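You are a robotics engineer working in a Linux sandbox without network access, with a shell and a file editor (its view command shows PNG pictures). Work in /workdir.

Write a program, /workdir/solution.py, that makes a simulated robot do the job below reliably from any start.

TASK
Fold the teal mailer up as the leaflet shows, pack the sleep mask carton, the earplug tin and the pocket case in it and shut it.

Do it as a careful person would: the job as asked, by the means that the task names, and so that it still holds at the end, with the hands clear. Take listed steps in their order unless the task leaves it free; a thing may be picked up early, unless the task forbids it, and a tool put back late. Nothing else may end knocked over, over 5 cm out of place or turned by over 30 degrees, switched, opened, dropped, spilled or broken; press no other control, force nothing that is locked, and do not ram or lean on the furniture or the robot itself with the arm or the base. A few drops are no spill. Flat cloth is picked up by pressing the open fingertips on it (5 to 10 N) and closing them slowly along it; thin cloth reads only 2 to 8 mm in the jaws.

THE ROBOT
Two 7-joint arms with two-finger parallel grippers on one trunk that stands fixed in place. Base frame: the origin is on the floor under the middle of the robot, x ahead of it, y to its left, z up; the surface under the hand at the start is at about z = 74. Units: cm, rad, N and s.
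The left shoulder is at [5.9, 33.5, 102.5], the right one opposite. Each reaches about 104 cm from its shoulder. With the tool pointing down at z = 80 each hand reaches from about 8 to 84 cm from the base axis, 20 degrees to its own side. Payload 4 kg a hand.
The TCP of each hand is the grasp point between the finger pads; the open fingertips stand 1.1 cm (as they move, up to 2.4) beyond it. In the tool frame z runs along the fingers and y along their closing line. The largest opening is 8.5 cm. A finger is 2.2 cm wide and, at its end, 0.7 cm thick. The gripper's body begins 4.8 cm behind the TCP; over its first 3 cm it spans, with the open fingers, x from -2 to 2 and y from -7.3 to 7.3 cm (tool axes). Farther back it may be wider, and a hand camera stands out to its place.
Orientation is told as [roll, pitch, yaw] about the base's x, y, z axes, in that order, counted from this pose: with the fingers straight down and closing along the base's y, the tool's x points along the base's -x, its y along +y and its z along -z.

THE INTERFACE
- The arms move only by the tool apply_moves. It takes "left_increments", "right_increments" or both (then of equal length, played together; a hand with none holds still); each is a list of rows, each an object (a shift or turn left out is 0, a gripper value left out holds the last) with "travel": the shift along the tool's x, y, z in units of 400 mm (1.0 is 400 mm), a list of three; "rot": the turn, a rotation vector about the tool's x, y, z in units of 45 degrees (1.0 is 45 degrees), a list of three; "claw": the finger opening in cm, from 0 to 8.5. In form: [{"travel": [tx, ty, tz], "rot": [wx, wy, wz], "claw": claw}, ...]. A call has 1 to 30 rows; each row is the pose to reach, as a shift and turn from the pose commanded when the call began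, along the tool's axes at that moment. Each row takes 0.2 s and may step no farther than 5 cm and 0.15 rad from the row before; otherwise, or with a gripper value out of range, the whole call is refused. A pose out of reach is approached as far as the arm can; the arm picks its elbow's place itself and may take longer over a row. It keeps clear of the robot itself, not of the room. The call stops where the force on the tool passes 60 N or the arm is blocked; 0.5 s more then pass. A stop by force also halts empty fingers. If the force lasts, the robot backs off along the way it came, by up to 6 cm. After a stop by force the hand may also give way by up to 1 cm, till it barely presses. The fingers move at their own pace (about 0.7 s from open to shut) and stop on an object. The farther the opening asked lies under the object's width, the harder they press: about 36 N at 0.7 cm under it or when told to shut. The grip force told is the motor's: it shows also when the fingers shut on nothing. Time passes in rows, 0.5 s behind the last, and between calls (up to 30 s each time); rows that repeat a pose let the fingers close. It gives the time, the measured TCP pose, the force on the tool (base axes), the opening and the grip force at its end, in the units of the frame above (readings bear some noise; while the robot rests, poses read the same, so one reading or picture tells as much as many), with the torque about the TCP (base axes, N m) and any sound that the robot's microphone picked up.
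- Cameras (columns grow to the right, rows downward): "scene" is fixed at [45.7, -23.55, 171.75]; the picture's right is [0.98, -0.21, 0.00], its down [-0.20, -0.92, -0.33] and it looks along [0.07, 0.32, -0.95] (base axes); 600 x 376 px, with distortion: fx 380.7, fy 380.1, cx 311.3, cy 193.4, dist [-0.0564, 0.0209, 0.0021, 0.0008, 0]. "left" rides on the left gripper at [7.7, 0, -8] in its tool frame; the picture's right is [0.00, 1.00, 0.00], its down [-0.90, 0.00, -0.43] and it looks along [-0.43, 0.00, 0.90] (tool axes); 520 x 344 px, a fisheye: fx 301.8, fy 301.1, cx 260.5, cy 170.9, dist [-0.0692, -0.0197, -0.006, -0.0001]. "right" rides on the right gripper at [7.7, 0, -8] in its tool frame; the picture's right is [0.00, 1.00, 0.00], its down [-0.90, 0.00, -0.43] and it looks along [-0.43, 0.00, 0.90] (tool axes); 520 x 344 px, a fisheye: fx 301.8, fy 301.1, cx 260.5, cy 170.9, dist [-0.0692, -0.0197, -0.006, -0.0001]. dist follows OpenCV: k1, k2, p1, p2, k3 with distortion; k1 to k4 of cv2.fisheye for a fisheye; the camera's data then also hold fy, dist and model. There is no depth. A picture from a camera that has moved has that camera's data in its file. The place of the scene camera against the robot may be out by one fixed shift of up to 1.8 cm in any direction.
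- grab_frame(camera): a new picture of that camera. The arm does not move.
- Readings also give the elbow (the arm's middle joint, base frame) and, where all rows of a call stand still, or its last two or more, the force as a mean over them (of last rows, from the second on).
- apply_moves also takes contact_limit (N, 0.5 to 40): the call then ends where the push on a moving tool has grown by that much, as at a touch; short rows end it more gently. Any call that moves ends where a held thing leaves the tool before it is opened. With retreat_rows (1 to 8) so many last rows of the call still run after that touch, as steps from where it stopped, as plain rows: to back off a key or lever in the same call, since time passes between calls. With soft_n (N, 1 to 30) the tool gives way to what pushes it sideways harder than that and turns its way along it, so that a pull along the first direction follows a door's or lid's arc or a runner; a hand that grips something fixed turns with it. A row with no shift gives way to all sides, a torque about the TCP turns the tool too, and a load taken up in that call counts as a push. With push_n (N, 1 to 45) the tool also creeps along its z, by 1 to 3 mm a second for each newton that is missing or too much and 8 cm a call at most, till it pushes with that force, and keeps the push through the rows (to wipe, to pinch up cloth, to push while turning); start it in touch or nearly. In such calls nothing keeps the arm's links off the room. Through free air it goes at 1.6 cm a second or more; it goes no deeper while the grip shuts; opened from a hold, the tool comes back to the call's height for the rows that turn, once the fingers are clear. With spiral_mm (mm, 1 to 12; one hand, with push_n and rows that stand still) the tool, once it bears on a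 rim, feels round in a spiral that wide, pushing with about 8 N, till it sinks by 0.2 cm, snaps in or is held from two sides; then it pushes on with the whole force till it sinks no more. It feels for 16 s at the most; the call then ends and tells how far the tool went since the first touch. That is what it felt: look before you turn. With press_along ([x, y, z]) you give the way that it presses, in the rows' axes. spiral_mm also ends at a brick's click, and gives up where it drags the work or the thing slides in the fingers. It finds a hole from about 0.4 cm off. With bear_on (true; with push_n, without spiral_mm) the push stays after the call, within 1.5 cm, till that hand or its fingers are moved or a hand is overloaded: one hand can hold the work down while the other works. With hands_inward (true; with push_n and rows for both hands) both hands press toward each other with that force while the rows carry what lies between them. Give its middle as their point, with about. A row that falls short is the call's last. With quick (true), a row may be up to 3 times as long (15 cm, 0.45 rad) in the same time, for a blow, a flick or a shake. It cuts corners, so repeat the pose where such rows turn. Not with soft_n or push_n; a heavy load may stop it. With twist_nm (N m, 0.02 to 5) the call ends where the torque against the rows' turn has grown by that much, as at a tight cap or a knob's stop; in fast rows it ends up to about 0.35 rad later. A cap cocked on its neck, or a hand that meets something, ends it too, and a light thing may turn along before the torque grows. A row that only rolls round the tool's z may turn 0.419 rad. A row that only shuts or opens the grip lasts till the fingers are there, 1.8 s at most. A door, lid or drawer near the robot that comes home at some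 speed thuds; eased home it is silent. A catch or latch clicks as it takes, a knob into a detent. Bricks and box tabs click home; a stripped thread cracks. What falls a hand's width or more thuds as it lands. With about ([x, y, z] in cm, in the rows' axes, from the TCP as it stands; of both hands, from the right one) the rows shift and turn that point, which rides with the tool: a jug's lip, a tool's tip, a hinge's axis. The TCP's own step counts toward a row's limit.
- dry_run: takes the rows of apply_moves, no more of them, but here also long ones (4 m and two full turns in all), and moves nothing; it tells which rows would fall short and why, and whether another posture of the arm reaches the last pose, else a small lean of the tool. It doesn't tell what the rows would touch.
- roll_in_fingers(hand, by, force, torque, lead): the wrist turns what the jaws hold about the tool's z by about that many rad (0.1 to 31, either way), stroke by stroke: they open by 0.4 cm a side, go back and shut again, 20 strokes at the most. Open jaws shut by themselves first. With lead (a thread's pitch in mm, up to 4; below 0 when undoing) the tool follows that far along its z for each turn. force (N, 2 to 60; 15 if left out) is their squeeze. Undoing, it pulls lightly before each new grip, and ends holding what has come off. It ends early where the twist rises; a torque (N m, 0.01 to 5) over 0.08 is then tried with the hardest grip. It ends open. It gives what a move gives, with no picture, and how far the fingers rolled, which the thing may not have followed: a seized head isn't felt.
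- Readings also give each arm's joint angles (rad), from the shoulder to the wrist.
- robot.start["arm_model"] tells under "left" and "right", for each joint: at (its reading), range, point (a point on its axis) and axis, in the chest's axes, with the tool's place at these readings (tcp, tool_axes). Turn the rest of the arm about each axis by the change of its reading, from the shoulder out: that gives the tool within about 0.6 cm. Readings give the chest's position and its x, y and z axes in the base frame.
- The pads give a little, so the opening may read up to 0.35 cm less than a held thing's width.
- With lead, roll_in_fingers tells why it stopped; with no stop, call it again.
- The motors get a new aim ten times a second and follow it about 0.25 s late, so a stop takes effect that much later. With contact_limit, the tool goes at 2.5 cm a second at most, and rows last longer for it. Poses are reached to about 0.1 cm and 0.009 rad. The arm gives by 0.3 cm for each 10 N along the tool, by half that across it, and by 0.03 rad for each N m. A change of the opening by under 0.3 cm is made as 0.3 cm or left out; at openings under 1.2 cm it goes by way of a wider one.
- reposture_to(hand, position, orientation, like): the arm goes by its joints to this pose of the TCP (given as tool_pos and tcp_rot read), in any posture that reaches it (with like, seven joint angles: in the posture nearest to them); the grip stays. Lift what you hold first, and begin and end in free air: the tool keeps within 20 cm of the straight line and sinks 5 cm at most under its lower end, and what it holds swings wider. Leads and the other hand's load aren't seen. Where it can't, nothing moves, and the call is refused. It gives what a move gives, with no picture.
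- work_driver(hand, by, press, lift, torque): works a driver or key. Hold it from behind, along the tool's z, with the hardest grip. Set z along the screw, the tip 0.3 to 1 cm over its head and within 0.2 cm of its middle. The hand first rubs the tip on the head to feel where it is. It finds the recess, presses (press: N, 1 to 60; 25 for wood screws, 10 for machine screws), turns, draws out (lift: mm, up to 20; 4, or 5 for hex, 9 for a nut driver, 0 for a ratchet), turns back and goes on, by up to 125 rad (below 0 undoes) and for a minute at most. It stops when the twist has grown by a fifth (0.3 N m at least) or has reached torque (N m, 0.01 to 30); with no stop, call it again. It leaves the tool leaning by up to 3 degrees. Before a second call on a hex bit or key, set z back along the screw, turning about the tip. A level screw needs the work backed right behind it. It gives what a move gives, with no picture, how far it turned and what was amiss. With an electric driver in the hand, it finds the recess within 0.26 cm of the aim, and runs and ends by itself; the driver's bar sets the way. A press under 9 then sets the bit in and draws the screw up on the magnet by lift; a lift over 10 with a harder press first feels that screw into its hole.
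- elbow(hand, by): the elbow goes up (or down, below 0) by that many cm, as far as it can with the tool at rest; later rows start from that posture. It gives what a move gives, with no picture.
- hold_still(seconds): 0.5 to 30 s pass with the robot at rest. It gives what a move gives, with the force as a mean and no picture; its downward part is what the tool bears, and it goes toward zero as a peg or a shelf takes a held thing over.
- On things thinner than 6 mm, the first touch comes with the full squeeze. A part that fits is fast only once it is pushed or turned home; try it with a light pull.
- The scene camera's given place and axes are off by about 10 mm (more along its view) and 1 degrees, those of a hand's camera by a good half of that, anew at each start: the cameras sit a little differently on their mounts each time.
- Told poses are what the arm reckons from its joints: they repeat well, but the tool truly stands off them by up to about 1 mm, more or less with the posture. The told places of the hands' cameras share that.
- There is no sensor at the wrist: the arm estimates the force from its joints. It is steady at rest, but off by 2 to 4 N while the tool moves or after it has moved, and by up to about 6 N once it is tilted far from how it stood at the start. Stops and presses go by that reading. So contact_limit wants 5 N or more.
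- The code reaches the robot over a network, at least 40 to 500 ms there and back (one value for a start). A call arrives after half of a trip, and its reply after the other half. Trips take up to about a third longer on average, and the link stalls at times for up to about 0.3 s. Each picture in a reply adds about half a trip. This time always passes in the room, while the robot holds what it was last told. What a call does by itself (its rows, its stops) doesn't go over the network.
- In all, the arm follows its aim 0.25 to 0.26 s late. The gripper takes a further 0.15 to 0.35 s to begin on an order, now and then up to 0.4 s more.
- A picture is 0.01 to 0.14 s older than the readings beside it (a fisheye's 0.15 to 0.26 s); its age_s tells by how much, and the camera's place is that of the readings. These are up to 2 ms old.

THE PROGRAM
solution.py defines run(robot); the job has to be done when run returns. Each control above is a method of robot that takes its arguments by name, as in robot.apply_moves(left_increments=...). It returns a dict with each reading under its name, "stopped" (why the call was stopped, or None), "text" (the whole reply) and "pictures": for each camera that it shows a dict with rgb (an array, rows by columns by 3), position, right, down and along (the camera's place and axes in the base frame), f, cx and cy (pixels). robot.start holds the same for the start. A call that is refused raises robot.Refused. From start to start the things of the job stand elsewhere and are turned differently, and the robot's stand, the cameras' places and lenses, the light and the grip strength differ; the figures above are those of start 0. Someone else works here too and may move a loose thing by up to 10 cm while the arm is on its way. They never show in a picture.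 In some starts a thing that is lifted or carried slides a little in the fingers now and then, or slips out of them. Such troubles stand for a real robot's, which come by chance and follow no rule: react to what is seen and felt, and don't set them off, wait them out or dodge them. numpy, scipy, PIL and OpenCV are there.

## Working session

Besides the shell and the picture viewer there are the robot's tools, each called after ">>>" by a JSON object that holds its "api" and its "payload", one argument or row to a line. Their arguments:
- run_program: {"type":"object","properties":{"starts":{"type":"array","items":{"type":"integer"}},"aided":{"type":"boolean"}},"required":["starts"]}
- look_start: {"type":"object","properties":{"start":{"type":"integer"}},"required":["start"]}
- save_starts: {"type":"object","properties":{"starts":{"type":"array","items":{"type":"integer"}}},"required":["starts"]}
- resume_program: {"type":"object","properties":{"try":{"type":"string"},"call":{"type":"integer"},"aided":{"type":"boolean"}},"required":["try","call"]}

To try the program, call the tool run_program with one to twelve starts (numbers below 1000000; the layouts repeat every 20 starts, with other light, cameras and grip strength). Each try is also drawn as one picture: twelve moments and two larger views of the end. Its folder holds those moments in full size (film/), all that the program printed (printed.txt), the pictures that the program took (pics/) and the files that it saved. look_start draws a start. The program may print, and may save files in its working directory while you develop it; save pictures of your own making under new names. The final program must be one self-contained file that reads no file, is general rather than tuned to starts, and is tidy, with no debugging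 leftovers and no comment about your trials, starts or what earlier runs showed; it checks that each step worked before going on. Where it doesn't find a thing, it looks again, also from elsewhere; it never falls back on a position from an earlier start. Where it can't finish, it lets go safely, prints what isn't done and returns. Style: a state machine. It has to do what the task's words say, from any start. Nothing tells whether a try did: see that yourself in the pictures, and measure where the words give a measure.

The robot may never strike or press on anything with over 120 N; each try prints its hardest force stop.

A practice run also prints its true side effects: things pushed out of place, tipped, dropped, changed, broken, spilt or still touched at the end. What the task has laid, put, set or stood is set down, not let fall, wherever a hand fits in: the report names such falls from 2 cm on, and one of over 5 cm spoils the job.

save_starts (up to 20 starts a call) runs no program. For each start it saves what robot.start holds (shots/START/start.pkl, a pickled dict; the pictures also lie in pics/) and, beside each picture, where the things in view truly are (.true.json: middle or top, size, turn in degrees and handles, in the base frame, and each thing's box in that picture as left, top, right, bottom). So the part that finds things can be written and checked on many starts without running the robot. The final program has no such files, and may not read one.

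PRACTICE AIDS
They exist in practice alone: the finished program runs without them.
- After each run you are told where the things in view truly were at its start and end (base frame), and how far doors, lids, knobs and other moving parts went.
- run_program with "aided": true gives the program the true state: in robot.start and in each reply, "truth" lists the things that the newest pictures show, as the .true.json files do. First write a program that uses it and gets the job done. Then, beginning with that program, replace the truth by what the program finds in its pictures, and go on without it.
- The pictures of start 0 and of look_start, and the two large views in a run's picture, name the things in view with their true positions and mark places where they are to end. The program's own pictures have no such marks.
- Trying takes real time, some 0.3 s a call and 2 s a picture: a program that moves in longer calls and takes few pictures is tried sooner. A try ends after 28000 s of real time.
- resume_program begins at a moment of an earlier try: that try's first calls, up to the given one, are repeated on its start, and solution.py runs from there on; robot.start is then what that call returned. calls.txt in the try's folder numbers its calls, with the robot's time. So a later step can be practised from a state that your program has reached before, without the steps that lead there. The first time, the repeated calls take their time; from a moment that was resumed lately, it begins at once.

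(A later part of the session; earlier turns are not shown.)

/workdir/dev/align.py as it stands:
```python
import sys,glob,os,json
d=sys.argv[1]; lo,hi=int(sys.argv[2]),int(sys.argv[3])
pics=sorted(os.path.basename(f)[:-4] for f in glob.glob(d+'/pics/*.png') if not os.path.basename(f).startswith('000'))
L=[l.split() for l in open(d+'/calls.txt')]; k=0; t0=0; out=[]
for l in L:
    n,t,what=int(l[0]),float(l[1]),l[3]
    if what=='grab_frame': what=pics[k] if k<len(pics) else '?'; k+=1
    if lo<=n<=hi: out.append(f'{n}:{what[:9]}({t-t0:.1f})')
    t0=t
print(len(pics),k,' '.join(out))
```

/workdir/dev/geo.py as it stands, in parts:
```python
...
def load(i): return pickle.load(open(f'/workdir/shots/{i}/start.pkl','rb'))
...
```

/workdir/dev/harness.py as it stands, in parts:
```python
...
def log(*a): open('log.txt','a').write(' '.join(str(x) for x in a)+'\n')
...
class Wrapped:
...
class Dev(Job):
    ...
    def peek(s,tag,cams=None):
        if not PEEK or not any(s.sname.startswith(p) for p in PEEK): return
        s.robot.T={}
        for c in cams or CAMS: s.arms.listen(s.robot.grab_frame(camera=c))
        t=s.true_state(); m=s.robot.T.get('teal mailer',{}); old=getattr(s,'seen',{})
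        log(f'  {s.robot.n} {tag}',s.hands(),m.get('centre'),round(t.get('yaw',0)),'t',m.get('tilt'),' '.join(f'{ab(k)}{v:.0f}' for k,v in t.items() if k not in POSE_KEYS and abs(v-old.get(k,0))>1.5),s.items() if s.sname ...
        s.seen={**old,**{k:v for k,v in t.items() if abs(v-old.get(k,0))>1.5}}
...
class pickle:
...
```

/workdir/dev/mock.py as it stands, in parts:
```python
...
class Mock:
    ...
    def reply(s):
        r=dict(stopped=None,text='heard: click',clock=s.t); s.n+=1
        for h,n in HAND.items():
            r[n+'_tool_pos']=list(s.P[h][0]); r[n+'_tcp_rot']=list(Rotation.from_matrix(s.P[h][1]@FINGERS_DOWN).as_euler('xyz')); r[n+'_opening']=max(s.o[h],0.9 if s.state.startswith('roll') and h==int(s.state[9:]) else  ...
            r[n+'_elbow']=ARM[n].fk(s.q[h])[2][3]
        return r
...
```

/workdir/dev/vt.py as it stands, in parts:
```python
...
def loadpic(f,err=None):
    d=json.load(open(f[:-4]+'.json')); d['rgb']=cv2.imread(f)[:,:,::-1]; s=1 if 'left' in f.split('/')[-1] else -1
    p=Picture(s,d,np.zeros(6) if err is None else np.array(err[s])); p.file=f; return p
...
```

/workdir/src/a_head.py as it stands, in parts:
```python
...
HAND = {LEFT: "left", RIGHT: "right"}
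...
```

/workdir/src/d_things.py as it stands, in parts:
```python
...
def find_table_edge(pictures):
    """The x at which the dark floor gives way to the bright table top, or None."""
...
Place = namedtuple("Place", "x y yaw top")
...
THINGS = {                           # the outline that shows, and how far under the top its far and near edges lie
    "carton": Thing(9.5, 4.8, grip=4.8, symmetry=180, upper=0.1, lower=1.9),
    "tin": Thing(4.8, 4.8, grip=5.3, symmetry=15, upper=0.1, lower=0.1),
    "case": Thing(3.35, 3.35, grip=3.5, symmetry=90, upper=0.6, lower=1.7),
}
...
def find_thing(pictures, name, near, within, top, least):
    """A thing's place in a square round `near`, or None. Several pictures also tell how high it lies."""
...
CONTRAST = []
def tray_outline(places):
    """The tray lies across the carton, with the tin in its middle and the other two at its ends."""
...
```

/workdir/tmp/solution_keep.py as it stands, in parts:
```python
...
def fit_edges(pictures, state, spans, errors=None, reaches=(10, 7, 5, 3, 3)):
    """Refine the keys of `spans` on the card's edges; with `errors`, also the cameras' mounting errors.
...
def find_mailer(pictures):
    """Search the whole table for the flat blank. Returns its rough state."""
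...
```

>>> {"api": "run_program", "payload": {
  "starts": [214,314,74,322,15],
  "aided": true
}}

```text
start 214: the program ran to its end; ended at 82 s after 40 calls; force stops 0; side effects: none; picture: runs/116_start214/film.png
truly, at the start (base frame, cm): teal mailer middle [49.6, 9.8, 74.1], turned -48.0 degrees; sleep mask carton middle [49.9, -24.5, 75.3], turned 64.0 degrees; teal mailer inside top [49.9, 10.0, 74.3], turned -48.0 degrees; earplug tin middle [56.5, -28.0, 75.3], turned 52.0 degrees; pocket case middle [62.9, -31.0, 75.3], turned 68.0 degrees; teal mailer back wall middle [56.2, 15.7, 74.1], turned to -0.0 degrees (shut 90.0, open 0.0); teal mailer left back ear middle [48.7, 23.7, 74.1], turned to 0.0 degrees (shut 90.0, open 0.0); teal mailer left outer wall middle [41.6, 18.7, 74.1], turned to -0.0 degrees (shut 90.0, open 0.0); order tray middle [56.1, -27.8, 74.5], turned 62.0 degrees; teal mailer lid middle [62.6, 21.5, 74.1], turned to -0.0 degrees (shut 90.0, open 0.0); teal mailer left lid wing middle [55.9, 28.9, 74.1], turned to 0.0 degrees (shut 90.0, open 0.0); teal mailer left wall top middle [39.3, 21.3, 74.1], turned to 0.0 degrees (shut 90.0, open 0.0); teal mailer right back ear middle [63.4, 7.4, 74.1], turned to 0.0 degrees (shut 90.0, open 0.0); teal mailer front wall middle [43.1, 3.9, 74.1], turned to 0.0 degrees (shut 90.0, open 0.0); teal mailer right outer wall middle [57.7, 0.9, 74.1], turned to -0.0 degrees (shut 90.0, open 0.0); teal mailer left front ear middle [35.8, 12.1, 74.1], turned to -0.0 degrees (shut 90.0, open 0.0)
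truly, at the end (base frame, cm): teal mailer middle [49.6, 9.8, 74.1], turned -48.0 degrees; sleep mask carton middle [49.9, -24.5, 75.3], turned 64.0 degrees; teal mailer inside top [49.9, 10.0, 74.3], turned -48.0 degrees; earplug tin middle [56.5, -28.0, 75.3], turned 52.0 degrees; pocket case middle [62.9, -31.0, 75.3], turned 68.0 degrees; order tray middle [56.1, -27.8, 74.5], turned 62.0 degrees; teal mailer right front ear middle [50.6, -4.2, 74.1], turned to -0.0 degrees (shut 90.0, open 0.0); teal mailer left lid wing middle [55.9, 28.9, 74.1], turned to 0.0 degrees (shut 90.0, open 0.0); teal mailer right inner wall middle [62.3, -4.3, 74.1], turned to 0.0 degrees (shut 90.0, open 0.0); teal mailer left inner wall middle [37.0, 23.8, 74.1], turned to 0.0 degrees (shut 90.0, open 0.0); teal mailer right wall top middle [60.0, -1.7, 74.1], turned to 0.0 degrees (shut 90.0, open 0.0); teal mailer left back ear middle [48.7, 23.7, 74.1], turned to 0.0 degrees (shut 90.0, open 0.0); teal mailer left wall top middle [39.3, 21.3, 74.1], turned to 0.0 degrees (shut 90.0, open 0.0); teal mailer right outer wall middle [57.7, 0.9, 74.1], turned to -0.0 degrees (shut 90.0, open 0.0); teal mailer left outer wall middle [41.6, 18.7, 74.1], turned to -0.0 degrees (shut 90.0, open 0.0); teal mailer front wall middle [43.1, 3.9, 74.1], turned to 0.0 degrees (shut 90.0, open 0.0)
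truly, parts that move: teal mailer back wall turns from 90 (shut) to 0 (open) degrees: -0 at the start, -0 to -0 on the way, -0 at the end; teal mailer left back ear turns from 90 (shut) to 0 (open) degrees: 0 at the start, 0 to 0 on the way, 0 at the end; teal mailer left outer wall turns from 90 (shut) to 0 (open) degrees: -0 at the start, -0 to -0 on the way, -0 at the end; teal mailer lid turns from 90 (shut) to 0 (open) degrees: -0 at the start, -0 to -0 on the way, -0 at the end; teal mailer left lid wing turns from 90 (shut) to 0 (open) degrees: 0 at the start, 0 to 0 on the way, 0 at the end; teal mailer left wall top turns from 90 (shut) to 0 (open) degrees: 0 at the start, 0 to 0 on the way, 0 at the end; teal mailer right back ear turns from 90 (shut) to 0 (open) degrees: 0 at the start, 0 to 0 on the way, 0 at the end; teal mailer front wall turns from 90 (shut) to 0 (open) degrees: 0 at the start, 0 to 0 on the way, 0 at the end

start 314: the program ran to its end; ended at 91 s after 40 calls; force stops 0; side effects: none; picture: runs/116_start314/film.png
truly, at the start (base frame, cm): teal mailer middle [49.6, 9.8, 74.1], turned -48.0 degrees; sleep mask carton middle [49.9, -24.5, 75.3], turned 64.0 degrees; teal mailer inside top [49.9, 10.0, 74.3], turned -48.0 degrees; earplug tin middle [56.5, -28.0, 75.3], turned 52.0 degrees; pocket case middle [62.9, -31.0, 75.3], turned 68.0 degrees; teal mailer back wall middle [56.2, 15.7, 74.1], turned to -0.0 degrees (shut 90.0, open 0.0); teal mailer right back ear middle [63.4, 7.4, 74.1], turned to 0.0 degrees (shut 90.0, open 0.0); teal mailer right outer wall middle [57.7, 0.9, 74.1], turned to -0.0 degrees (shut 90.0, open 0.0); teal mailer front wall middle [43.1, 3.9, 74.1], turned to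 0.0 degrees (shut 90.0, open 0.0); teal mailer left back ear middle [48.7, 23.7, 74.1], turned to 0.0 degrees (shut 90.0, open 0.0); teal mailer left outer wall middle [41.6, 18.7, 74.1], turned to -0.0 degrees (shut 90.0, open 0.0); teal mailer lid middle [62.6, 21.5, 74.1], turned to -0.0 degrees (shut 90.0, open 0.0); teal mailer right wall top middle [60.0, -1.7, 74.1], turned to 0.0 degrees (shut 90.0, open 0.0); teal mailer right front ear middle [50.6, -4.2, 74.1], turned to -0.0 degrees (shut 90.0, open 0.0); teal mailer right lid wing middle [69.3, 14.1, 74.1], turned to 0.0 degrees (shut 90.0, open 0.0); teal mailer left wall top middle [39.3, 21.3, 74.1], turned to 0.0 degrees (shut 90.0, open 0.0)
truly, at the end (base frame, cm): teal mailer middle [49.6, 9.8, 74.1], turned -48.0 degrees; sleep mask carton middle [49.9, -24.5, 75.3], turned 64.0 degrees; teal mailer inside top [49.9, 10.0, 74.3], turned -48.0 degrees; earplug tin middle [56.5, -28.0, 75.3], turned 52.0 degrees; pocket case middle [62.9, -31.0, 75.3], turned 68.0 degrees; order tray middle [56.1, -27.8, 74.5], turned 62.0 degrees; teal mailer right front ear middle [50.6, -4.2, 74.1], turned to -0.0 degrees (shut 90.0, open 0.0); teal mailer left lid wing middle [55.9, 28.9, 74.1], turned to 0.0 degrees (shut 90.0, open 0.0); teal mailer right inner wall middle [62.3, -4.3, 74.1], turned to 0.0 degrees (shut 90.0, open 0.0); teal mailer left inner wall middle [37.0, 23.8, 74.1], turned to 0.0 degrees (shut 90.0, open 0.0); teal mailer left back ear middle [48.7, 23.7, 74.1], turned to 0.0 degrees (shut 90.0, open 0.0); teal mailer right wall top middle [60.0, -1.7, 74.1], turned to 0.0 degrees (shut 90.0, open 0.0); teal mailer left wall top middle [39.3, 21.3, 74.1], turned to 0.0 degrees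 (shut 90.0, open 0.0); teal mailer right outer wall middle [57.7, 0.9, 74.1], turned to -0.0 degrees (shut 90.0, open 0.0); teal mailer left outer wall middle [41.6, 18.7, 74.1], turned to -0.0 degrees (shut 90.0, open 0.0); teal mailer front wall middle [43.1, 3.9, 74.1], turned to 0.0 degrees (shut 90.0, open 0.0)
truly, parts that move: teal mailer back wall turns from 90 (shut) to 0 (open) degrees: -0 at the start, -0 to -0 on the way, -0 at the end; teal mailer right back ear turns from 90 (shut) to 0 (open) degrees: 0 at the start, 0 to 0 on the way, 0 at the end; teal mailer right outer wall turns from 90 (shut) to 0 (open) degrees: -0 at the start, -0 to -0 on the way, -0 at the end; teal mailer front wall turns from 90 (shut) to 0 (open) degrees: 0 at the start, 0 to 0 on the way, 0 at the end; teal mailer left back ear turns from 90 (shut) to 0 (open) degrees: 0 at the start, 0 to 0 on the way, 0 at the end; teal mailer left outer wall turns from 90 (shut) to 0 (open) degrees: -0 at the start, -0 to -0 on the way, -0 at the end; teal mailer lid turns from 90 (shut) to 0 (open) degrees: -0 at the start, -0 to -0 on the way, -0 at the end; teal mailer right wall top turns from 90 (shut) to 0 (open) degrees: 0 at the start, 0 to 0 on the way, 0 at the end

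start 74: the program ran to its end; ended at 87 s after 40 calls; force stops 0; side effects: none; picture: runs/116_start74/film.png
truly, at the start (base frame, cm): teal mailer middle [49.6, 9.8, 74.1], turned -48.0 degrees; sleep mask carton middle [49.9, -24.5, 75.3], turned 64.0 degrees; teal mailer inside top [49.9, 10.1, 74.3], turned -48.0 degrees; earplug tin middle [56.5, -28.0, 75.3], turned 52.0 degrees; pocket case middle [62.9, -31.0, 75.3], turned 68.0 degrees; order tray middle [56.1, -27.8, 74.5], turned 62.0 degrees; teal mailer front wall middle [43.1, 3.9, 74.1], turned to 0.0 degrees (shut 90.0, open 0.0); teal mailer left front ear middle [35.8, 12.1, 74.1], turned to -0.0 degrees (shut 90.0, open 0.0); teal mailer left outer wall middle [41.6, 18.7, 74.1], turned to -0.0 degrees (shut 90.0, open 0.0); teal mailer right front ear middle [50.6, -4.2, 74.1], turned to -0.0 degrees (shut 90.0, open 0.0); teal mailer back wall middle [56.2, 15.7, 74.1], turned to -0.0 degrees (shut 90.0, open 0.0); teal mailer right outer wall middle [57.7, 0.9, 74.1], turned to -0.0 degrees (shut 90.0, open 0.0); teal mailer left wall top middle [39.2, 21.3, 74.1], turned to 0.0 degrees (shut 90.0, open 0.0); teal mailer left back ear middle [48.7, 23.8, 74.1], turned to 0.0 degrees (shut 90.0, open 0.0); teal mailer right wall top middle [60.0, -1.7, 74.1], turned to 0.0 degrees (shut 90.0, open 0.0); teal mailer right back ear middle [63.4, 7.4, 74.1], turned to 0.0 degrees (shut 90.0, open 0.0)
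truly, at the end (base frame, cm): teal mailer middle [49.6, 9.8, 74.1], turned -48.0 degrees; sleep mask carton middle [49.9, -24.5, 75.3], turned 64.0 degrees; teal mailer inside top [49.9, 10.1, 74.3], turned -48.0 degrees; earplug tin middle [56.5, -28.0, 75.3], turned 52.0 degrees; pocket case middle [62.9, -31.0, 75.3], turned 68.0 degrees; order tray middle [56.1, -27.8, 74.5], turned 62.0 degrees; teal mailer right front ear middle [50.6, -4.2, 74.1], turned to -0.0 degrees (shut 90.0, open 0.0); teal mailer left lid wing middle [55.9, 28.9, 74.1], turned to 0.0 degrees (shut 90.0, open 0.0); teal mailer right inner wall middle [62.3, -4.2, 74.1], turned to 0.0 degrees (shut 90.0, open 0.0); teal mailer left inner wall middle [36.9, 23.8, 74.1], turned to 0.0 degrees (shut 90.0, open 0.0); teal mailer right wall top middle [60.0, -1.7, 74.1], turned to 0.0 degrees (shut 90.0, open 0.0); teal mailer left back ear middle [48.7, 23.8, 74.1], turned to 0.0 degrees (shut 90.0, open 0.0); teal mailer left wall top middle [39.2, 21.3, 74.1], turned to 0.0 degrees (shut 90.0, open 0.0); teal mailer right outer wall middle [57.7, 0.9, 74.1], turned to -0.0 degrees (shut 90.0, open 0.0); teal mailer left outer wall middle [41.6, 18.7, 74.1], turned to -0.0 degrees (shut 90.0, open 0.0); teal mailer front wall middle [43.1, 3.9, 74.1], turned to 0.0 degrees (shut 90.0, open 0.0)
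truly, parts that move: teal mailer front wall turns from 90 (shut) to 0 (open) degrees: 0 at the start, 0 to 0 on the way, 0 at the end; teal mailer left front ear turns from 90 (shut) to 0 (open) degrees: -0 at the start, -0 to -0 on the way, -0 at the end; teal mailer left outer wall turns from 90 (shut) to 0 (open) degrees: -0 at the start, -0 to -0 on the way, -0 at the end; teal mailer right front ear turns from 90 (shut) to 0 (open) degrees: -0 at the start, -0 to -0 on the way, -0 at the end; teal mailer back wall turns from 90 (shut) to 0 (open) degrees: -0 at the start, -0 to -0 on the way, -0 at the end; teal mailer right outer wall turns from 90 (shut) to 0 (open) degrees: -0 at the start, -0 to -0 on the way, -0 at the end; teal mailer left wall top turns from 90 (shut) to 0 (open) degrees: 0 at the start, 0 to 0 on the way, 0 at the end; teal mailer left back ear turns from 90 (shut) to 0 (open) degrees: 0 at the start, 0 to 0 on the way, 0 at the end

start 322: the program ran to its end; ended at 81 s after 39 calls; force stops 0; side effects: none; picture: runs/116_start322/film.png
truly, at the start (base frame, cm): teal mailer middle [36.8, 25.8, 74.1], turned -103.0 degrees; sleep mask carton middle [59.2, -20.6, 75.3], turned -166.0 degrees; teal mailer inside top [37.2, 25.7, 74.3], turned -103.0 degrees; earplug tin middle [57.6, -13.2, 75.3], turned -178.0 degrees; pocket case middle [55.7, -6.5, 75.3], turned -162.0 degrees; order tray middle [57.7, -13.7, 74.5], turned -168.0 degrees; teal mailer left back ear middle [47.7, 34.5, 74.1], turned to 0.0 degrees (shut 90.0, open 0.0); teal mailer left lid wing middle [56.1, 31.5, 74.1], turned to 0.0 degrees (shut 90.0, open 0.0); teal mailer left wall top middle [40.3, 40.8, 74.1], turned to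 0.0 degrees (shut 90.0, open 0.0); teal mailer left outer wall middle [39.5, 37.5, 74.1], turned to -0.0 degrees (shut 90.0, open 0.0); teal mailer left inner wall middle [41.1, 44.2, 74.1], turned to 0.0 degrees (shut 90.0, open 0.0); teal mailer back wall middle [45.4, 23.8, 74.1], turned to -0.0 degrees (shut 90.0, open 0.0); teal mailer lid middle [53.8, 21.8, 74.1], turned to -0.0 degrees (shut 90.0, open 0.0); teal mailer right lid wing middle [51.5, 12.0, 74.1], turned to 0.0 degrees (shut 90.0, open 0.0); teal mailer left front ear middle [30.8, 38.5, 74.1], turned to -0.0 degrees (shut 90.0, open 0.0); teal mailer tuck flap middle [61.8, 19.9, 74.1], turned to -0.0 degrees (shut 90.0, open 0.0)
truly, at the end (base frame, cm): teal mailer middle [36.8, 25.8, 74.1], turned -103.0 degrees; sleep mask carton middle [59.2, -20.6, 75.3], turned -166.0 degrees; teal mailer inside top [37.2, 25.7, 74.3], turned -103.0 degrees; earplug tin middle [57.6, -13.2, 75.3], turned -178.0 degrees; pocket case middle [55.7, -6.5, 75.3], turned -162.0 degrees; order tray middle [57.7, -13.7, 74.5], turned -168.0 degrees; teal mailer left inner wall middle [41.1, 44.2, 74.1], turned to 0.0 degrees (shut 90.0, open 0.0); teal mailer left wall top middle [40.3, 40.8, 74.1], turned to 0.0 degrees (shut 90.0, open 0.0); teal mailer left outer wall middle [39.5, 37.5, 74.1], turned to -0.0 degrees (shut 90.0, open 0.0); teal mailer left front ear middle [30.8, 38.5, 74.1], turned to -0.0 degrees (shut 90.0, open 0.0); teal mailer left back ear middle [47.7, 34.5, 74.1], turned to 0.0 degrees (shut 90.0, open 0.0); teal mailer left lid wing middle [56.1, 31.5, 74.1], turned to 0.0 degrees (shut 90.0, open 0.0); teal mailer right lid wing middle [51.5, 12.0, 74.1], turned to 0.0 degrees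 (shut 90.0, open 0.0); teal mailer front wall middle [28.2, 27.8, 74.1], turned to 0.0 degrees (shut 90.0, open 0.0); teal mailer back wall middle [45.4, 23.8, 74.1], turned to -0.0 degrees (shut 90.0, open 0.0); teal mailer right back ear middle [42.7, 13.1, 74.1], turned to 0.0 degrees (shut 90.0, open 0.0)
truly, parts that move: teal mailer left back ear turns from 90 (shut) to 0 (open) degrees: 0 at the start, 0 to 0 on the way, 0 at the end; teal mailer left lid wing turns from 90 (shut) to 0 (open) degrees: 0 at the start, 0 to 0 on the way, 0 at the end; teal mailer left wall top turns from 90 (shut) to 0 (open) degrees: 0 at the start, 0 to 0 on the way, 0 at the end; teal mailer left outer wall turns from 90 (shut) to 0 (open) degrees: -0 at the start, -0 to -0 on the way, -0 at the end; teal mailer left inner wall turns from 90 (shut) to 0 (open) degrees: 0 at the start, 0 to 0 on the way, 0 at the end; teal mailer back wall turns from 90 (shut) to 0 (open) degrees: -0 at the start, -0 to -0 on the way, -0 at the end; teal mailer lid turns from 90 (shut) to 0 (open) degrees: -0 at the start, -0 to -0 on the way, -0 at the end; teal mailer right lid wing turns from 90 (shut) to 0 (open) degrees: 0 at the start, 0 to 0 on the way, 0 at the end

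start 15: the program ran to its end; ended at 80 s after 39 calls; force stops 0; side effects: none; picture: runs/116_start15/film.png
truly, at the start (base frame, cm): teal mailer middle [38.7, 20.5, 74.1], turned -118.0 degrees; sleep mask carton middle [65.1, -4.2, 75.3], turned -62.0 degrees; teal mailer inside top [39.1, 20.3, 74.3], turned -118.0 degrees; earplug tin middle [58.4, -7.5, 75.3], turned -74.0 degrees; pocket case middle [52.3, -10.9, 75.3], turned -58.0 degrees; teal mailer left back ear middle [51.5, 26.2, 74.1], turned to 0.0 degrees (shut 90.0, open 0.0); teal mailer left outer wall middle [44.3, 31.1, 74.1], turned to -0.0 degrees (shut 90.0, open 0.0); order tray middle [58.8, -7.3, 74.5], turned -64.0 degrees; teal mailer left wall top middle [45.9, 34.2, 74.1], turned to 0.0 degrees (shut 90.0, open 0.0); teal mailer back wall middle [46.5, 16.4, 74.1], turned to -0.0 degrees (shut 90.0, open 0.0); teal mailer right lid wing middle [49.6, 3.5, 74.1], turned to 0.0 degrees (shut 90.0, open 0.0); teal mailer left inner wall middle [47.5, 37.3, 74.1], turned to 0.0 degrees (shut 90.0, open 0.0); teal mailer left lid wing middle [58.9, 21.3, 74.1], turned to 0.0 degrees (shut 90.0, open 0.0); teal mailer left front ear middle [36.2, 34.3, 74.1], turned to -0.0 degrees (shut 90.0, open 0.0); teal mailer right back ear middle [41.3, 6.7, 74.1], turned to 0.0 degrees (shut 90.0, open 0.0); teal mailer lid middle [54.2, 12.4, 74.1], turned to -0.0 degrees (shut 90.0, open 0.0)
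truly, at the end (base frame, cm): teal mailer middle [38.7, 20.5, 74.1], turned -118.0 degrees; sleep mask carton middle [65.1, -4.2, 75.3], turned -62.0 degrees; teal mailer inside top [39.1, 20.3, 74.3], turned -118.0 degrees; earplug tin middle [58.4, -7.5, 75.3], turned -74.0 degrees; pocket case middle [52.3, -10.9, 75.3], turned -58.0 degrees; order tray middle [58.8, -7.3, 74.5], turned -64.0 degrees; teal mailer right lid wing middle [49.6, 3.5, 74.1], turned to 0.0 degrees (shut 90.0, open 0.0); teal mailer left inner wall middle [47.5, 37.3, 74.1], turned to 0.0 degrees (shut 90.0, open 0.0); teal mailer left front ear middle [36.2, 34.3, 74.1], turned to -0.0 degrees (shut 90.0, open 0.0); teal mailer left wall top middle [45.9, 34.2, 74.1], turned to 0.0 degrees (shut 90.0, open 0.0); teal mailer tuck flap middle [61.5, 8.6, 74.1], turned to -0.0 degrees (shut 90.0, open 0.0); teal mailer right back ear middle [41.3, 6.7, 74.1], turned to 0.0 degrees (shut 90.0, open 0.0); teal mailer left outer wall middle [44.3, 31.1, 74.1], turned to -0.0 degrees (shut 90.0, open 0.0); teal mailer lid middle [54.2, 12.4, 74.1], turned to -0.0 degrees (shut 90.0, open 0.0); teal mailer back wall middle [46.5, 16.4, 74.1], turned to -0.0 degrees (shut 90.0, open 0.0); teal mailer right inner wall middle [30.0, 3.7, 74.1], turned to 0.0 degrees (shut 90.0, open 0.0)
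truly, parts that move: teal mailer left back ear turns from 90 (shut) to 0 (open) degrees: 0 at the start, 0 to 0 on the way, 0 at the end; teal mailer left outer wall turns from 90 (shut) to 0 (open) degrees: -0 at the start, -0 to -0 on the way, -0 at the end; teal mailer left wall top turns from 90 (shut) to 0 (open) degrees: 0 at the start, 0 to 0 on the way, 0 at the end; teal mailer back wall turns from 90 (shut) to 0 (open) degrees: -0 at the start, -0 to -0 on the way, -0 at the end; teal mailer right lid wing turns from 90 (shut) to 0 (open) degrees: 0 at the start, 0 to 0 on the way, 0 at the end; teal mailer left inner wall turns from 90 (shut) to 0 (open) degrees: 0 at the start, 0 to 0 on the way, 0 at the end; teal mailer left lid wing turns from 90 (shut) to 0 (open) degrees: 0 at the start, 0 to 0 on the way, 0 at the end; teal mailer left front ear turns from 90 (shut) to 0 (open) degrees: -0 at the start, -0 to -0 on the way, -0 at the end
```

```bash
cd /workdir && cat runs/116_*/printed.txt runs/116_start214/log.txt | cut -c1-220; python3 dev/align.py runs/111_start218 305 335; cat > /tmp/mkck.py <<'E'
exec(open('/workdir/dev/vt.py').read())
exec(open('/workdir/src/d_things.py').read())
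import pickle
D='/workdir/runs/111_start218/pics/'
errors={s:np.zeros(6) for s in HAND}
P=[loadpic(D+f+'.png') for f in '006_left 007_right 011_left 013_left 016_left 020_right 022_right 025_right'.split()]
box=find_mailer(P[:2]); box,sup=fit_edges(P,box,{"x": 3, "y": 3, "yaw": 5},errors,(16, 12, 8, 5, 3, 3)); edge=find_table_edge(P)
P=[loadpic(D+f'{n:03d}_right.png',errors) for n in (42,44,47)]
places={n:find_thing(P,n,(52,-17),18,2.2,0.42) for n in THINGS}; tray=tray_outline(places)
c=pickle.load(open('/workdir/runs/103_start138/ckpt0324.pkl','rb')); print(c['job'].keys(),c['job']['state'])
b={**c['job']['box'],'x':45.0,'y':10.5,'yaw':0.0}
pickle.dump(dict(errors=errors,edge=edge,tray=tray,box=b,state=c['job']['state']),open('/workdir/tmp/job218.pkl','wb')); print(sup,edge,places)
E
python3 /tmp/mkck.py
```

```text
0 == survey () try0 t=0
   ! 1 ['right hand out of reach, approached as far as the arm can: row 13 (row 13: joint 6, 7 at its end (1 is at the shoulder); short by 0.1 cm and 0.052 rad)']
22 == find_tray () try0 t=50
  32 locate carton(50.0,-24.4) e[ 0.1  0.1 -0.1 -0.1] tin(56.6,-27.9) e[ 0.1  0.1  2.7 -0. ] case(63.0,-30.8) e[ 0.1  0.2 -0.1 -0.2] [79. 83. 78.]
  39 locate carton(50.0,-24.4) e[ 0.1  0.1 -0.1 -0.2] tin(56.6,-27.9) e[ 0.1  0.1 -1.3 -0.1] case(63.0,-30.8) e[ 0.1  0.2 -0.7 -0.2] [69. 81. 79.]
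40 == square_up () try0 t=82
194 194 305:apply_mov(2.4) 306:apply_mov(1.3) 307:apply_mov(3.4) 308:352_left(0.0) 309:353_right(0.1) 310:apply_mov(2.9) 311:reposture(0.9) 312:reposture(1.8) 313:apply_mov(1.0) 314:apply_mov(0.8) 315:apply_mov(3.0) 316:360_right(0.0) 317:apply_mov(3.1) 318:362_right(0.1) 319:apply_mov(3.0) 320:364_right(0.1) 321:apply_mov(2.7) 322:apply_mov(1.4) 323:368_right(0.1) 324:apply_mov(1.3) 325:apply_mov(1.6) 326:apply_mov(1.7) 327:apply_mov(1.2) 328:apply_mov(1.3) 329:apply_mov(0.8) 330:apply_mov(1.6) 331:apply_mov(1.2) 332:apply_mov(1.6) 333:apply_mov(1.7) 334:apply_mov(3.3) 335:apply_mov(1.0)
dict_keys(['errors', 'box', 'edge', 'tray', 'places', 'before', 'state', 'tries', 'sname', 'seen']) 12
0.9586419753086419 22.0 {'carton': Place(x=np.float64(45.47191859675964), y=np.float64(-18.737485607493593), yaw=np.float64(102.04784638092244), top=np.float64(2.1627424329244773)), 'tin': Place(x=np.float64(52.92833831682016), y=np.float64(-17.447869433333715), yaw=np.float64(12.793316055960235), top=np.float64(2.2762523543614486)), 'case': Place(x=np.float64(59.686241452585904), y=np.float64(-15.769037306514363), yaw=np.float64(16.363939223597356), top=np.float64(2.1992212144478476))}
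```

```bash
cd /workdir && cat > dev/x_218.py <<'E'
class Dev(Dev):
    def lay_flat(s,name):
        CONTRAST.clear(); r=super().lay_flat(name); s.peek('laid',('scene','right')); log('   lay_flat',s.places[name],np.round(CONTRAST,2)); return r
    def photograph(s,spot):
        s.peek('before photo',('scene',)); return super().photograph(spot)
def run(robot):
    try:
        job=Dev(Wrapped(robot)); job.__dict__.update(pickle.P.load(open('/workdir/tmp/job218.pkl','rb'))); job.robot.n=335
        job.tries=1; job.places={'case':Place(60,-14,16,2.2)}; job.before=dict(job.box)
        job.run(); log(job.robot.n,'end',job.arms.reply['clock'])
    except SystemExit: pass
    except Exception: log(traceback.format_exc()[-900:])
E
dev/mk "PEEK=['pack']; STOP=None; HALT=False; TRUTH=False; CAMS=('scene',)" dev/x_218.py
```

```text
(no output)
```

>>> {"api": "resume_program", "payload": {
  "try": "111_start218",
  "call": 335,
  "aided": true
}}

```text
start 218: the program ran to its end; ended at 971 s after 135 calls; force stops 0; side effects: none; picture: runs/117_start218/film.png
truly, at the start (base frame, cm): teal mailer middle [36.7, 18.7, 74.1], turned -115.0 degrees; sleep mask carton middle [45.7, -18.6, 75.3], turned 102.0 degrees; teal mailer inside top [37.1, 18.5, 74.3], turned -115.0 degrees; earplug tin middle [53.1, -17.3, 75.3], turned 90.0 degrees; pocket case middle [59.9, -15.6, 75.3], turned 106.0 degrees; teal mailer left back ear middle [49.3, 24.9, 74.1], turned to 0.0 degrees (shut 90.0, open 0.0); teal mailer left lid wing middle [56.8, 20.3, 74.1], turned to 0.0 degrees (shut 90.0, open 0.0); teal mailer back wall middle [44.7, 14.9, 74.1], turned to -0.0 degrees (shut 90.0, open 0.0); teal mailer lid middle [52.5, 11.2, 74.1],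 turned to -0.0 degrees (shut 90.0, open 0.0); teal mailer left outer wall middle [41.9, 29.6, 74.1], turned to -0.0 degrees (shut 90.0, open 0.0); teal mailer left wall top middle [43.4, 32.7, 74.1], turned to 0.0 degrees (shut 90.0, open 0.0); teal mailer left inner wall middle [44.8, 35.8, 74.1], turned to 0.0 degrees (shut 90.0, open 0.0); order tray middle [52.6, -17.4, 74.5], turned 100.0 degrees; teal mailer tuck flap middle [59.9, 7.7, 74.1], turned to -0.0 degrees (shut 90.0, open 0.0); teal mailer right back ear middle [39.8, 5.1, 74.1], turned to 0.0 degrees (shut 90.0, open 0.0); teal mailer right lid wing middle [48.2, 2.2, 74.1], turned to 0.0 degrees (shut 90.0, open 0.0)
truly, at the end (base frame, cm): order tray middle [52.6, -17.4, 74.5], turned 100.0 degrees; teal mailer left wall top middle [45.0, 18.5, 80.4], turned to 94.1 degrees (shut 90.0, open 0.0); teal mailer left outer wall middle [45.0, 18.8, 77.3], turned to 89.6 degrees (shut 90.0, open 0.0); teal mailer left lid wing middle [45.2, 17.7, 77.9], turned to 89.0 degrees (shut 90.0, open 0.0); teal mailer left inner wall middle [45.0, 18.1, 77.3], turned to 85.2 degrees (shut 90.0, open 0.0); teal mailer right wall top middle [44.7, 1.4, 80.4], turned to 92.5 degrees (shut 90.0, open 0.0)
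truly, parts that move: teal mailer left back ear turns from 90 (shut) to 0 (open) degrees: 0 at the start, -19.6 to 153.4 on the way, 89.5 at the end; teal mailer left lid wing turns from 90 (shut) to 0 (open) degrees: 0 at the start, 0 to 167.1 on the way, 89 at the end; teal mailer back wall turns from 90 (shut) to 0 (open) degrees: -0 at the start, -0 to 147.5 on the way, 90.5 at the end; teal mailer lid turns from 90 (shut) to 0 (open) degrees: -0 at the start, -0.1 to 91.5 on the way, 91.5 at the end; teal mailer left outer wall turns from 90 (shut) to 0 (open) degrees: -0 at the start, -0 to 90.4 on the way, 89.6 at the end; teal mailer left wall top turns from 90 (shut) to 0 (open) degrees: 0 at the start, -0.4 to 99.4 on the way, 94.1 at the end; teal mailer left inner wall turns from 90 (shut) to 0 (open) degrees: 0 at the start, 0 to 110.2 on the way, 85.2 at the end; teal mailer tuck flap turns from 90 (shut) to 0 (open) degrees: -0 at the start, -1.8 to 112.3 on the way, 88.1 at the end
The mailer is folded, packed and shut.
```

```bash
cd /workdir && d=$(ls -dt runs/*_start218 | head -1); echo $d; cut -c1-260 $d/log.txt | head -40; cat $d/printed.txt
```

```text
runs/117_start218
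335 == pack ('case',) try1 t=722
  344 look [44.7 10.4  0.2] err [-0.3 -0.1  0.2] sup 0.72 
  346 before photo  [45.0, 10.5, 74.1] 0 t 0 FR90 BA89 carton[0.9 0.1 1.2]t0 tin[2.5 0.2 3. ]t0 case[ 17.2 -20.5   2.5]t78
  361 look [44.7 13.1  0.4] err [-0.3 -0.1  0.4] sup 0.74 
  365 before photo |r[ 18.8 -25.9   2.8] F[-2.  2.  4.] o0.00 [45.0, 13.2, 74.1] 0 t 0  carton[0.9 0.2 1.2]t0 tin[2.5 0.2 3. ]t0 case[ 18.7 -28.    2. ]t180
  374 laid  [45.0, 13.2, 74.1] 0 t 0  carton[0.9 0.2 1.2]t0 tin[2.5 0.2 3. ]t0 case[ 18.3 -27.9   1.8]t161
   lay_flat Place(x=np.float64(61.535714285714285), y=np.float64(-9.82857142857143), yaw=16, top=2.2) [0.3 0.6]
  375 before photo  [45.0, 13.2, 74.1] 0 t 0  carton[0.9 0.2 1.2]t0 tin[2.5 0.2 3. ]t0 case[ 18.3 -27.9   1.8]t161
  382 locate case(63.0,-14.8) e[-0.2 -0.1 -4.3 -0.1] [59.]
  389 picked |r[ 18.  -27.9   4.1] F[-0.  2. -0.] o3.53 [53.]
  391 over |r[-2.3 -0.1  8.7] F[-2.  1.  1.] o3.53 [45.0, 13.2, 74.1] 0 t 0  carton[0.9 0.2 1.2]t0 tin[2.5 0.2 3. ]t0 case[-2.1  0.1  9.1]t160
   ! 392 ["stopped in row 16 (right hand): the force on the tool changed by as much as was asked; the commanded pose now lies on the row's line, as far along as the tool got"]
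  393 down |r[-2.3 -0.   3.2] F[-1.  1.  1.] o3.53 [45.0, 13.2, 74.1] 0 t 0  carton[0.9 0.2 1.2]t0 tin[2.5 0.3 3. ]t0 case[-2.1  0.1  3.5]t160
  396 inside |r[-0.1 -0.1 14.3] F[-0.  1.  0.] o4.40 [45.0, 13.2, 74.1] 0 t 0  carton[0.9 0.2 1.2]t0 tin[2.5 0.3 3. ]t0 case[-1.9  0.1  3. ]t180
  400 look [44.7 13.1  0.2] err [-0.3 -0.1  0.2] sup 0.78 
401 == fold_wing (1,) try0 t=823
  412 look [44.9  9.9 -0.7] err [-0.3 -0.1 -0.7] sup 0.75 
  424 look [44.8 10.  -0.9] err [-0.3  0.   0.1] sup 0.76 lw 85/85 LI 1/-0
425 == fold_wing (-1,) try0 t=868
  439 look [44.6 10.  -0.8] err [-0.3 -0.1  0.2] sup 0.74 rw 86/86 LI 1/0
440 == shut_lid () try0 t=897
   ! 460 ['stopped in row 5 (right hand): the held thing left the tool; the commanded pose is now the measured one']
  469 look [44.5  9.9 -1.3] err [-0.3  0.  -0.3] sup 0.76 LI 89/92
470 end 971.3
The mailer is folded, packed and shut.
```

```bash
cd /workdir && dev/final && rm -rf tmp/src_118 && cp -r src tmp/src_118 && cp solution.py tmp/solution_118.py && diff tmp/solution_111.py solution.py | grep '^>' | cut -c1-130; python3 -m pyflakes solution.py 2>/dev/null; cat dev/ends.py
```

```text
1539 lines; long: []
> class OutOfReach(Trouble):
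>     """An arm cannot follow its rows from the posture that it is in."""
> 
> 
> FELL_SHORT = "out of reach"
> 
> 
>                 why = FELL_SHORT
>             raise (OutOfReach if why == FELL_SHORT else Trouble)(why)
>     def reposture(self, side, pose, like):
>         """Go by the joints to a pose in free air, in the posture that is nearest to these joint angles."""
>         angles = Rotation.from_matrix(pose.R @ FINGERS_DOWN).as_euler("xyz")
>                 self.note(self.robot.reposture_to(hand=HAND[side], position=pose.p.tolist(),
>                                                   orientation=angles.tolist(), like=like))
>         """Bring these arms to their resting places in a known posture. A wound-up arm goes there by its joints."""
>         try:
>             self.rest(*sides)
>         except OutOfReach:
>             self.play({side: self.way_home(side)[:1] for side in sides})
>             self.reposture(side, self.HOME[side], self.POSTURE[side])
>     vivid = above(np.minimum(red, blue) / green, 1.1, 1.2)
>     navy = above(blue / np.maximum(red, green), 1.2, 1.45) * (1 - vivid)
>     purple = np.maximum(vivid, above(np.minimum(red, blue) / green, 1.01, 1.07) * above(darker, 0.05, 0.15))
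> def find_upended(pictures, name, near, within):
>     """A thing that stands on its edge shows as a narrow patch of its colour. Returns a frame with u across it."""
>     cell = 0.25
>     grid = level_grid(*[np.arange(c - within, c + within, cell) for c in near[:2]], TABLE + 2.5)
>     views = [p.from_above(likeness(p, name), grid) for p in pictures]
>     plan = sum(m * seen for m, seen in views) / np.maximum(sum(seen for _, seen in views), 2)
>     count, labels = cv2.connectedComponents((plan > 0.75).astype(np.uint8))
>     patches = [grid[labels == label][:, :2] for label in range(1, count)]
>     patches = [patch for patch in patches if 1.5 < len(patch) * cell ** 2 < 5 * THINGS[name].length]
>     if not patches:
>         return None
>     patch = max(patches, key=len)
>     across = np.linalg.eigh(np.cov(patch.T))[1][:, 0]
>     return Frame(*patch.mean(axis=0), np.degrees(np.arctan2(across[1], across[0])))
> 
> 
>     def photograph(self, spot):
>         """Pictures of a spot on the table from three sides."""
>             arms.move(RIGHT, view(RIGHT, vec(*spot[:2], TABLE + 2), twist, 35, ahead, left))
>         return pictures
> 
>     def locate(self, near):
>         """Note where the loose things round a spot lie. Returns their names."""
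>         pictures = self.photograph(near)
>         arms.reposture(LEFT, arms.goal[LEFT], [-0.5, 1.05, -0.45, 1.1, 0.2, 1.9, 0.1])
>     def make_room(self, name):
>         """Draw the box so far to the left that the hand can come down on a thing."""
>         self.move_along(self.box_route(np.clip(self.places[name].y + 23, self.box["y"], 26)))
> 
>     def lay_flat(self, name):
>         """If a thing has fallen on its edge, tip it toward the tray with a stroke that passes over flat things."""
>         for _ in range(3):
>             place = self.places[name]
>             pictures = self.photograph(place)
>             frame = not self.find(pictures, name, place, 18) and find_upended(pictures, name, place, 14)
>             if not frame:
>                 return
>             self.places[name] = Place(*frame.origin[:2], *place[2:])
>             if self.in_box(name):
>                 return
>             self.make_room(name)
>             reach, R = np.copysign(3.6, frame.local((*self.tray.mean(axis=0), 0))[0]), tool(frame.yaw // 90 * -90 - 90)
>             self.arms.move(RIGHT, *[frame.pose((-reach, 0, z), R, 0) for z in (24, 6)])
>             self.arms.move(RIGHT, *[frame.pose((u, 0, 2.7), R) for u in (-reach, reach)], step=0.5, contact_limit=9)
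> 
>         arms, (u, foot) = self.arms, PACKED_AT[name]
>         way_round = [(-1.5, -22, 4.0), (-1.5, -16, 8.5), (-1.5, -10, 8.5)]
>         if self.tries:
>             self.lay_flat(name)
>             self.make_room(name)
>         way_in = [on_thing(source, name, (0, 0, 4.0 if way_round else 8.5)),
>                   *[on_thing(frame, name, point) for point in way_round]]
>         self.carry(name, *way_in, on_thing(frame, name, (entry, 0, 8.5)), step=3)
>             self.carry(name, *way_in[::-1], step=3)
import sys,glob,cv2,numpy as np
tiles=[]
for d in sorted(glob.glob(f'/workdir/runs/{sys.argv[1]}_start*')):
    last=sorted(glob.glob(d+'/film/*.png'))[-1]
    a=cv2.imread(last); a=cv2.resize(a,(600,376))[90:330,230:600]; a=cv2.resize(a,(277,180))
    ps=sorted(glob.glob(d+'/pics/*_left.png'))
    b=cv2.imread(ps[-3]); b=cv2.resize(b[20:280,70:450],(263,180))
    t=np.hstack([b,a]); t=np.clip(t*min(2.0,170/np.percentile(a,80)),0,255).astype(np.uint8); cv2.putText(t,d[-3:],(2,14),0,0.5,(0,0,255),2); tiles.append(t)
while len(tiles)%3: tiles.append(tiles[0]*0)
cv2.imwrite('/workdir/tmp/m.png',np.vstack([np.hstack(tiles[i:i+3]) for i in range(0,len(tiles),3)]))
```

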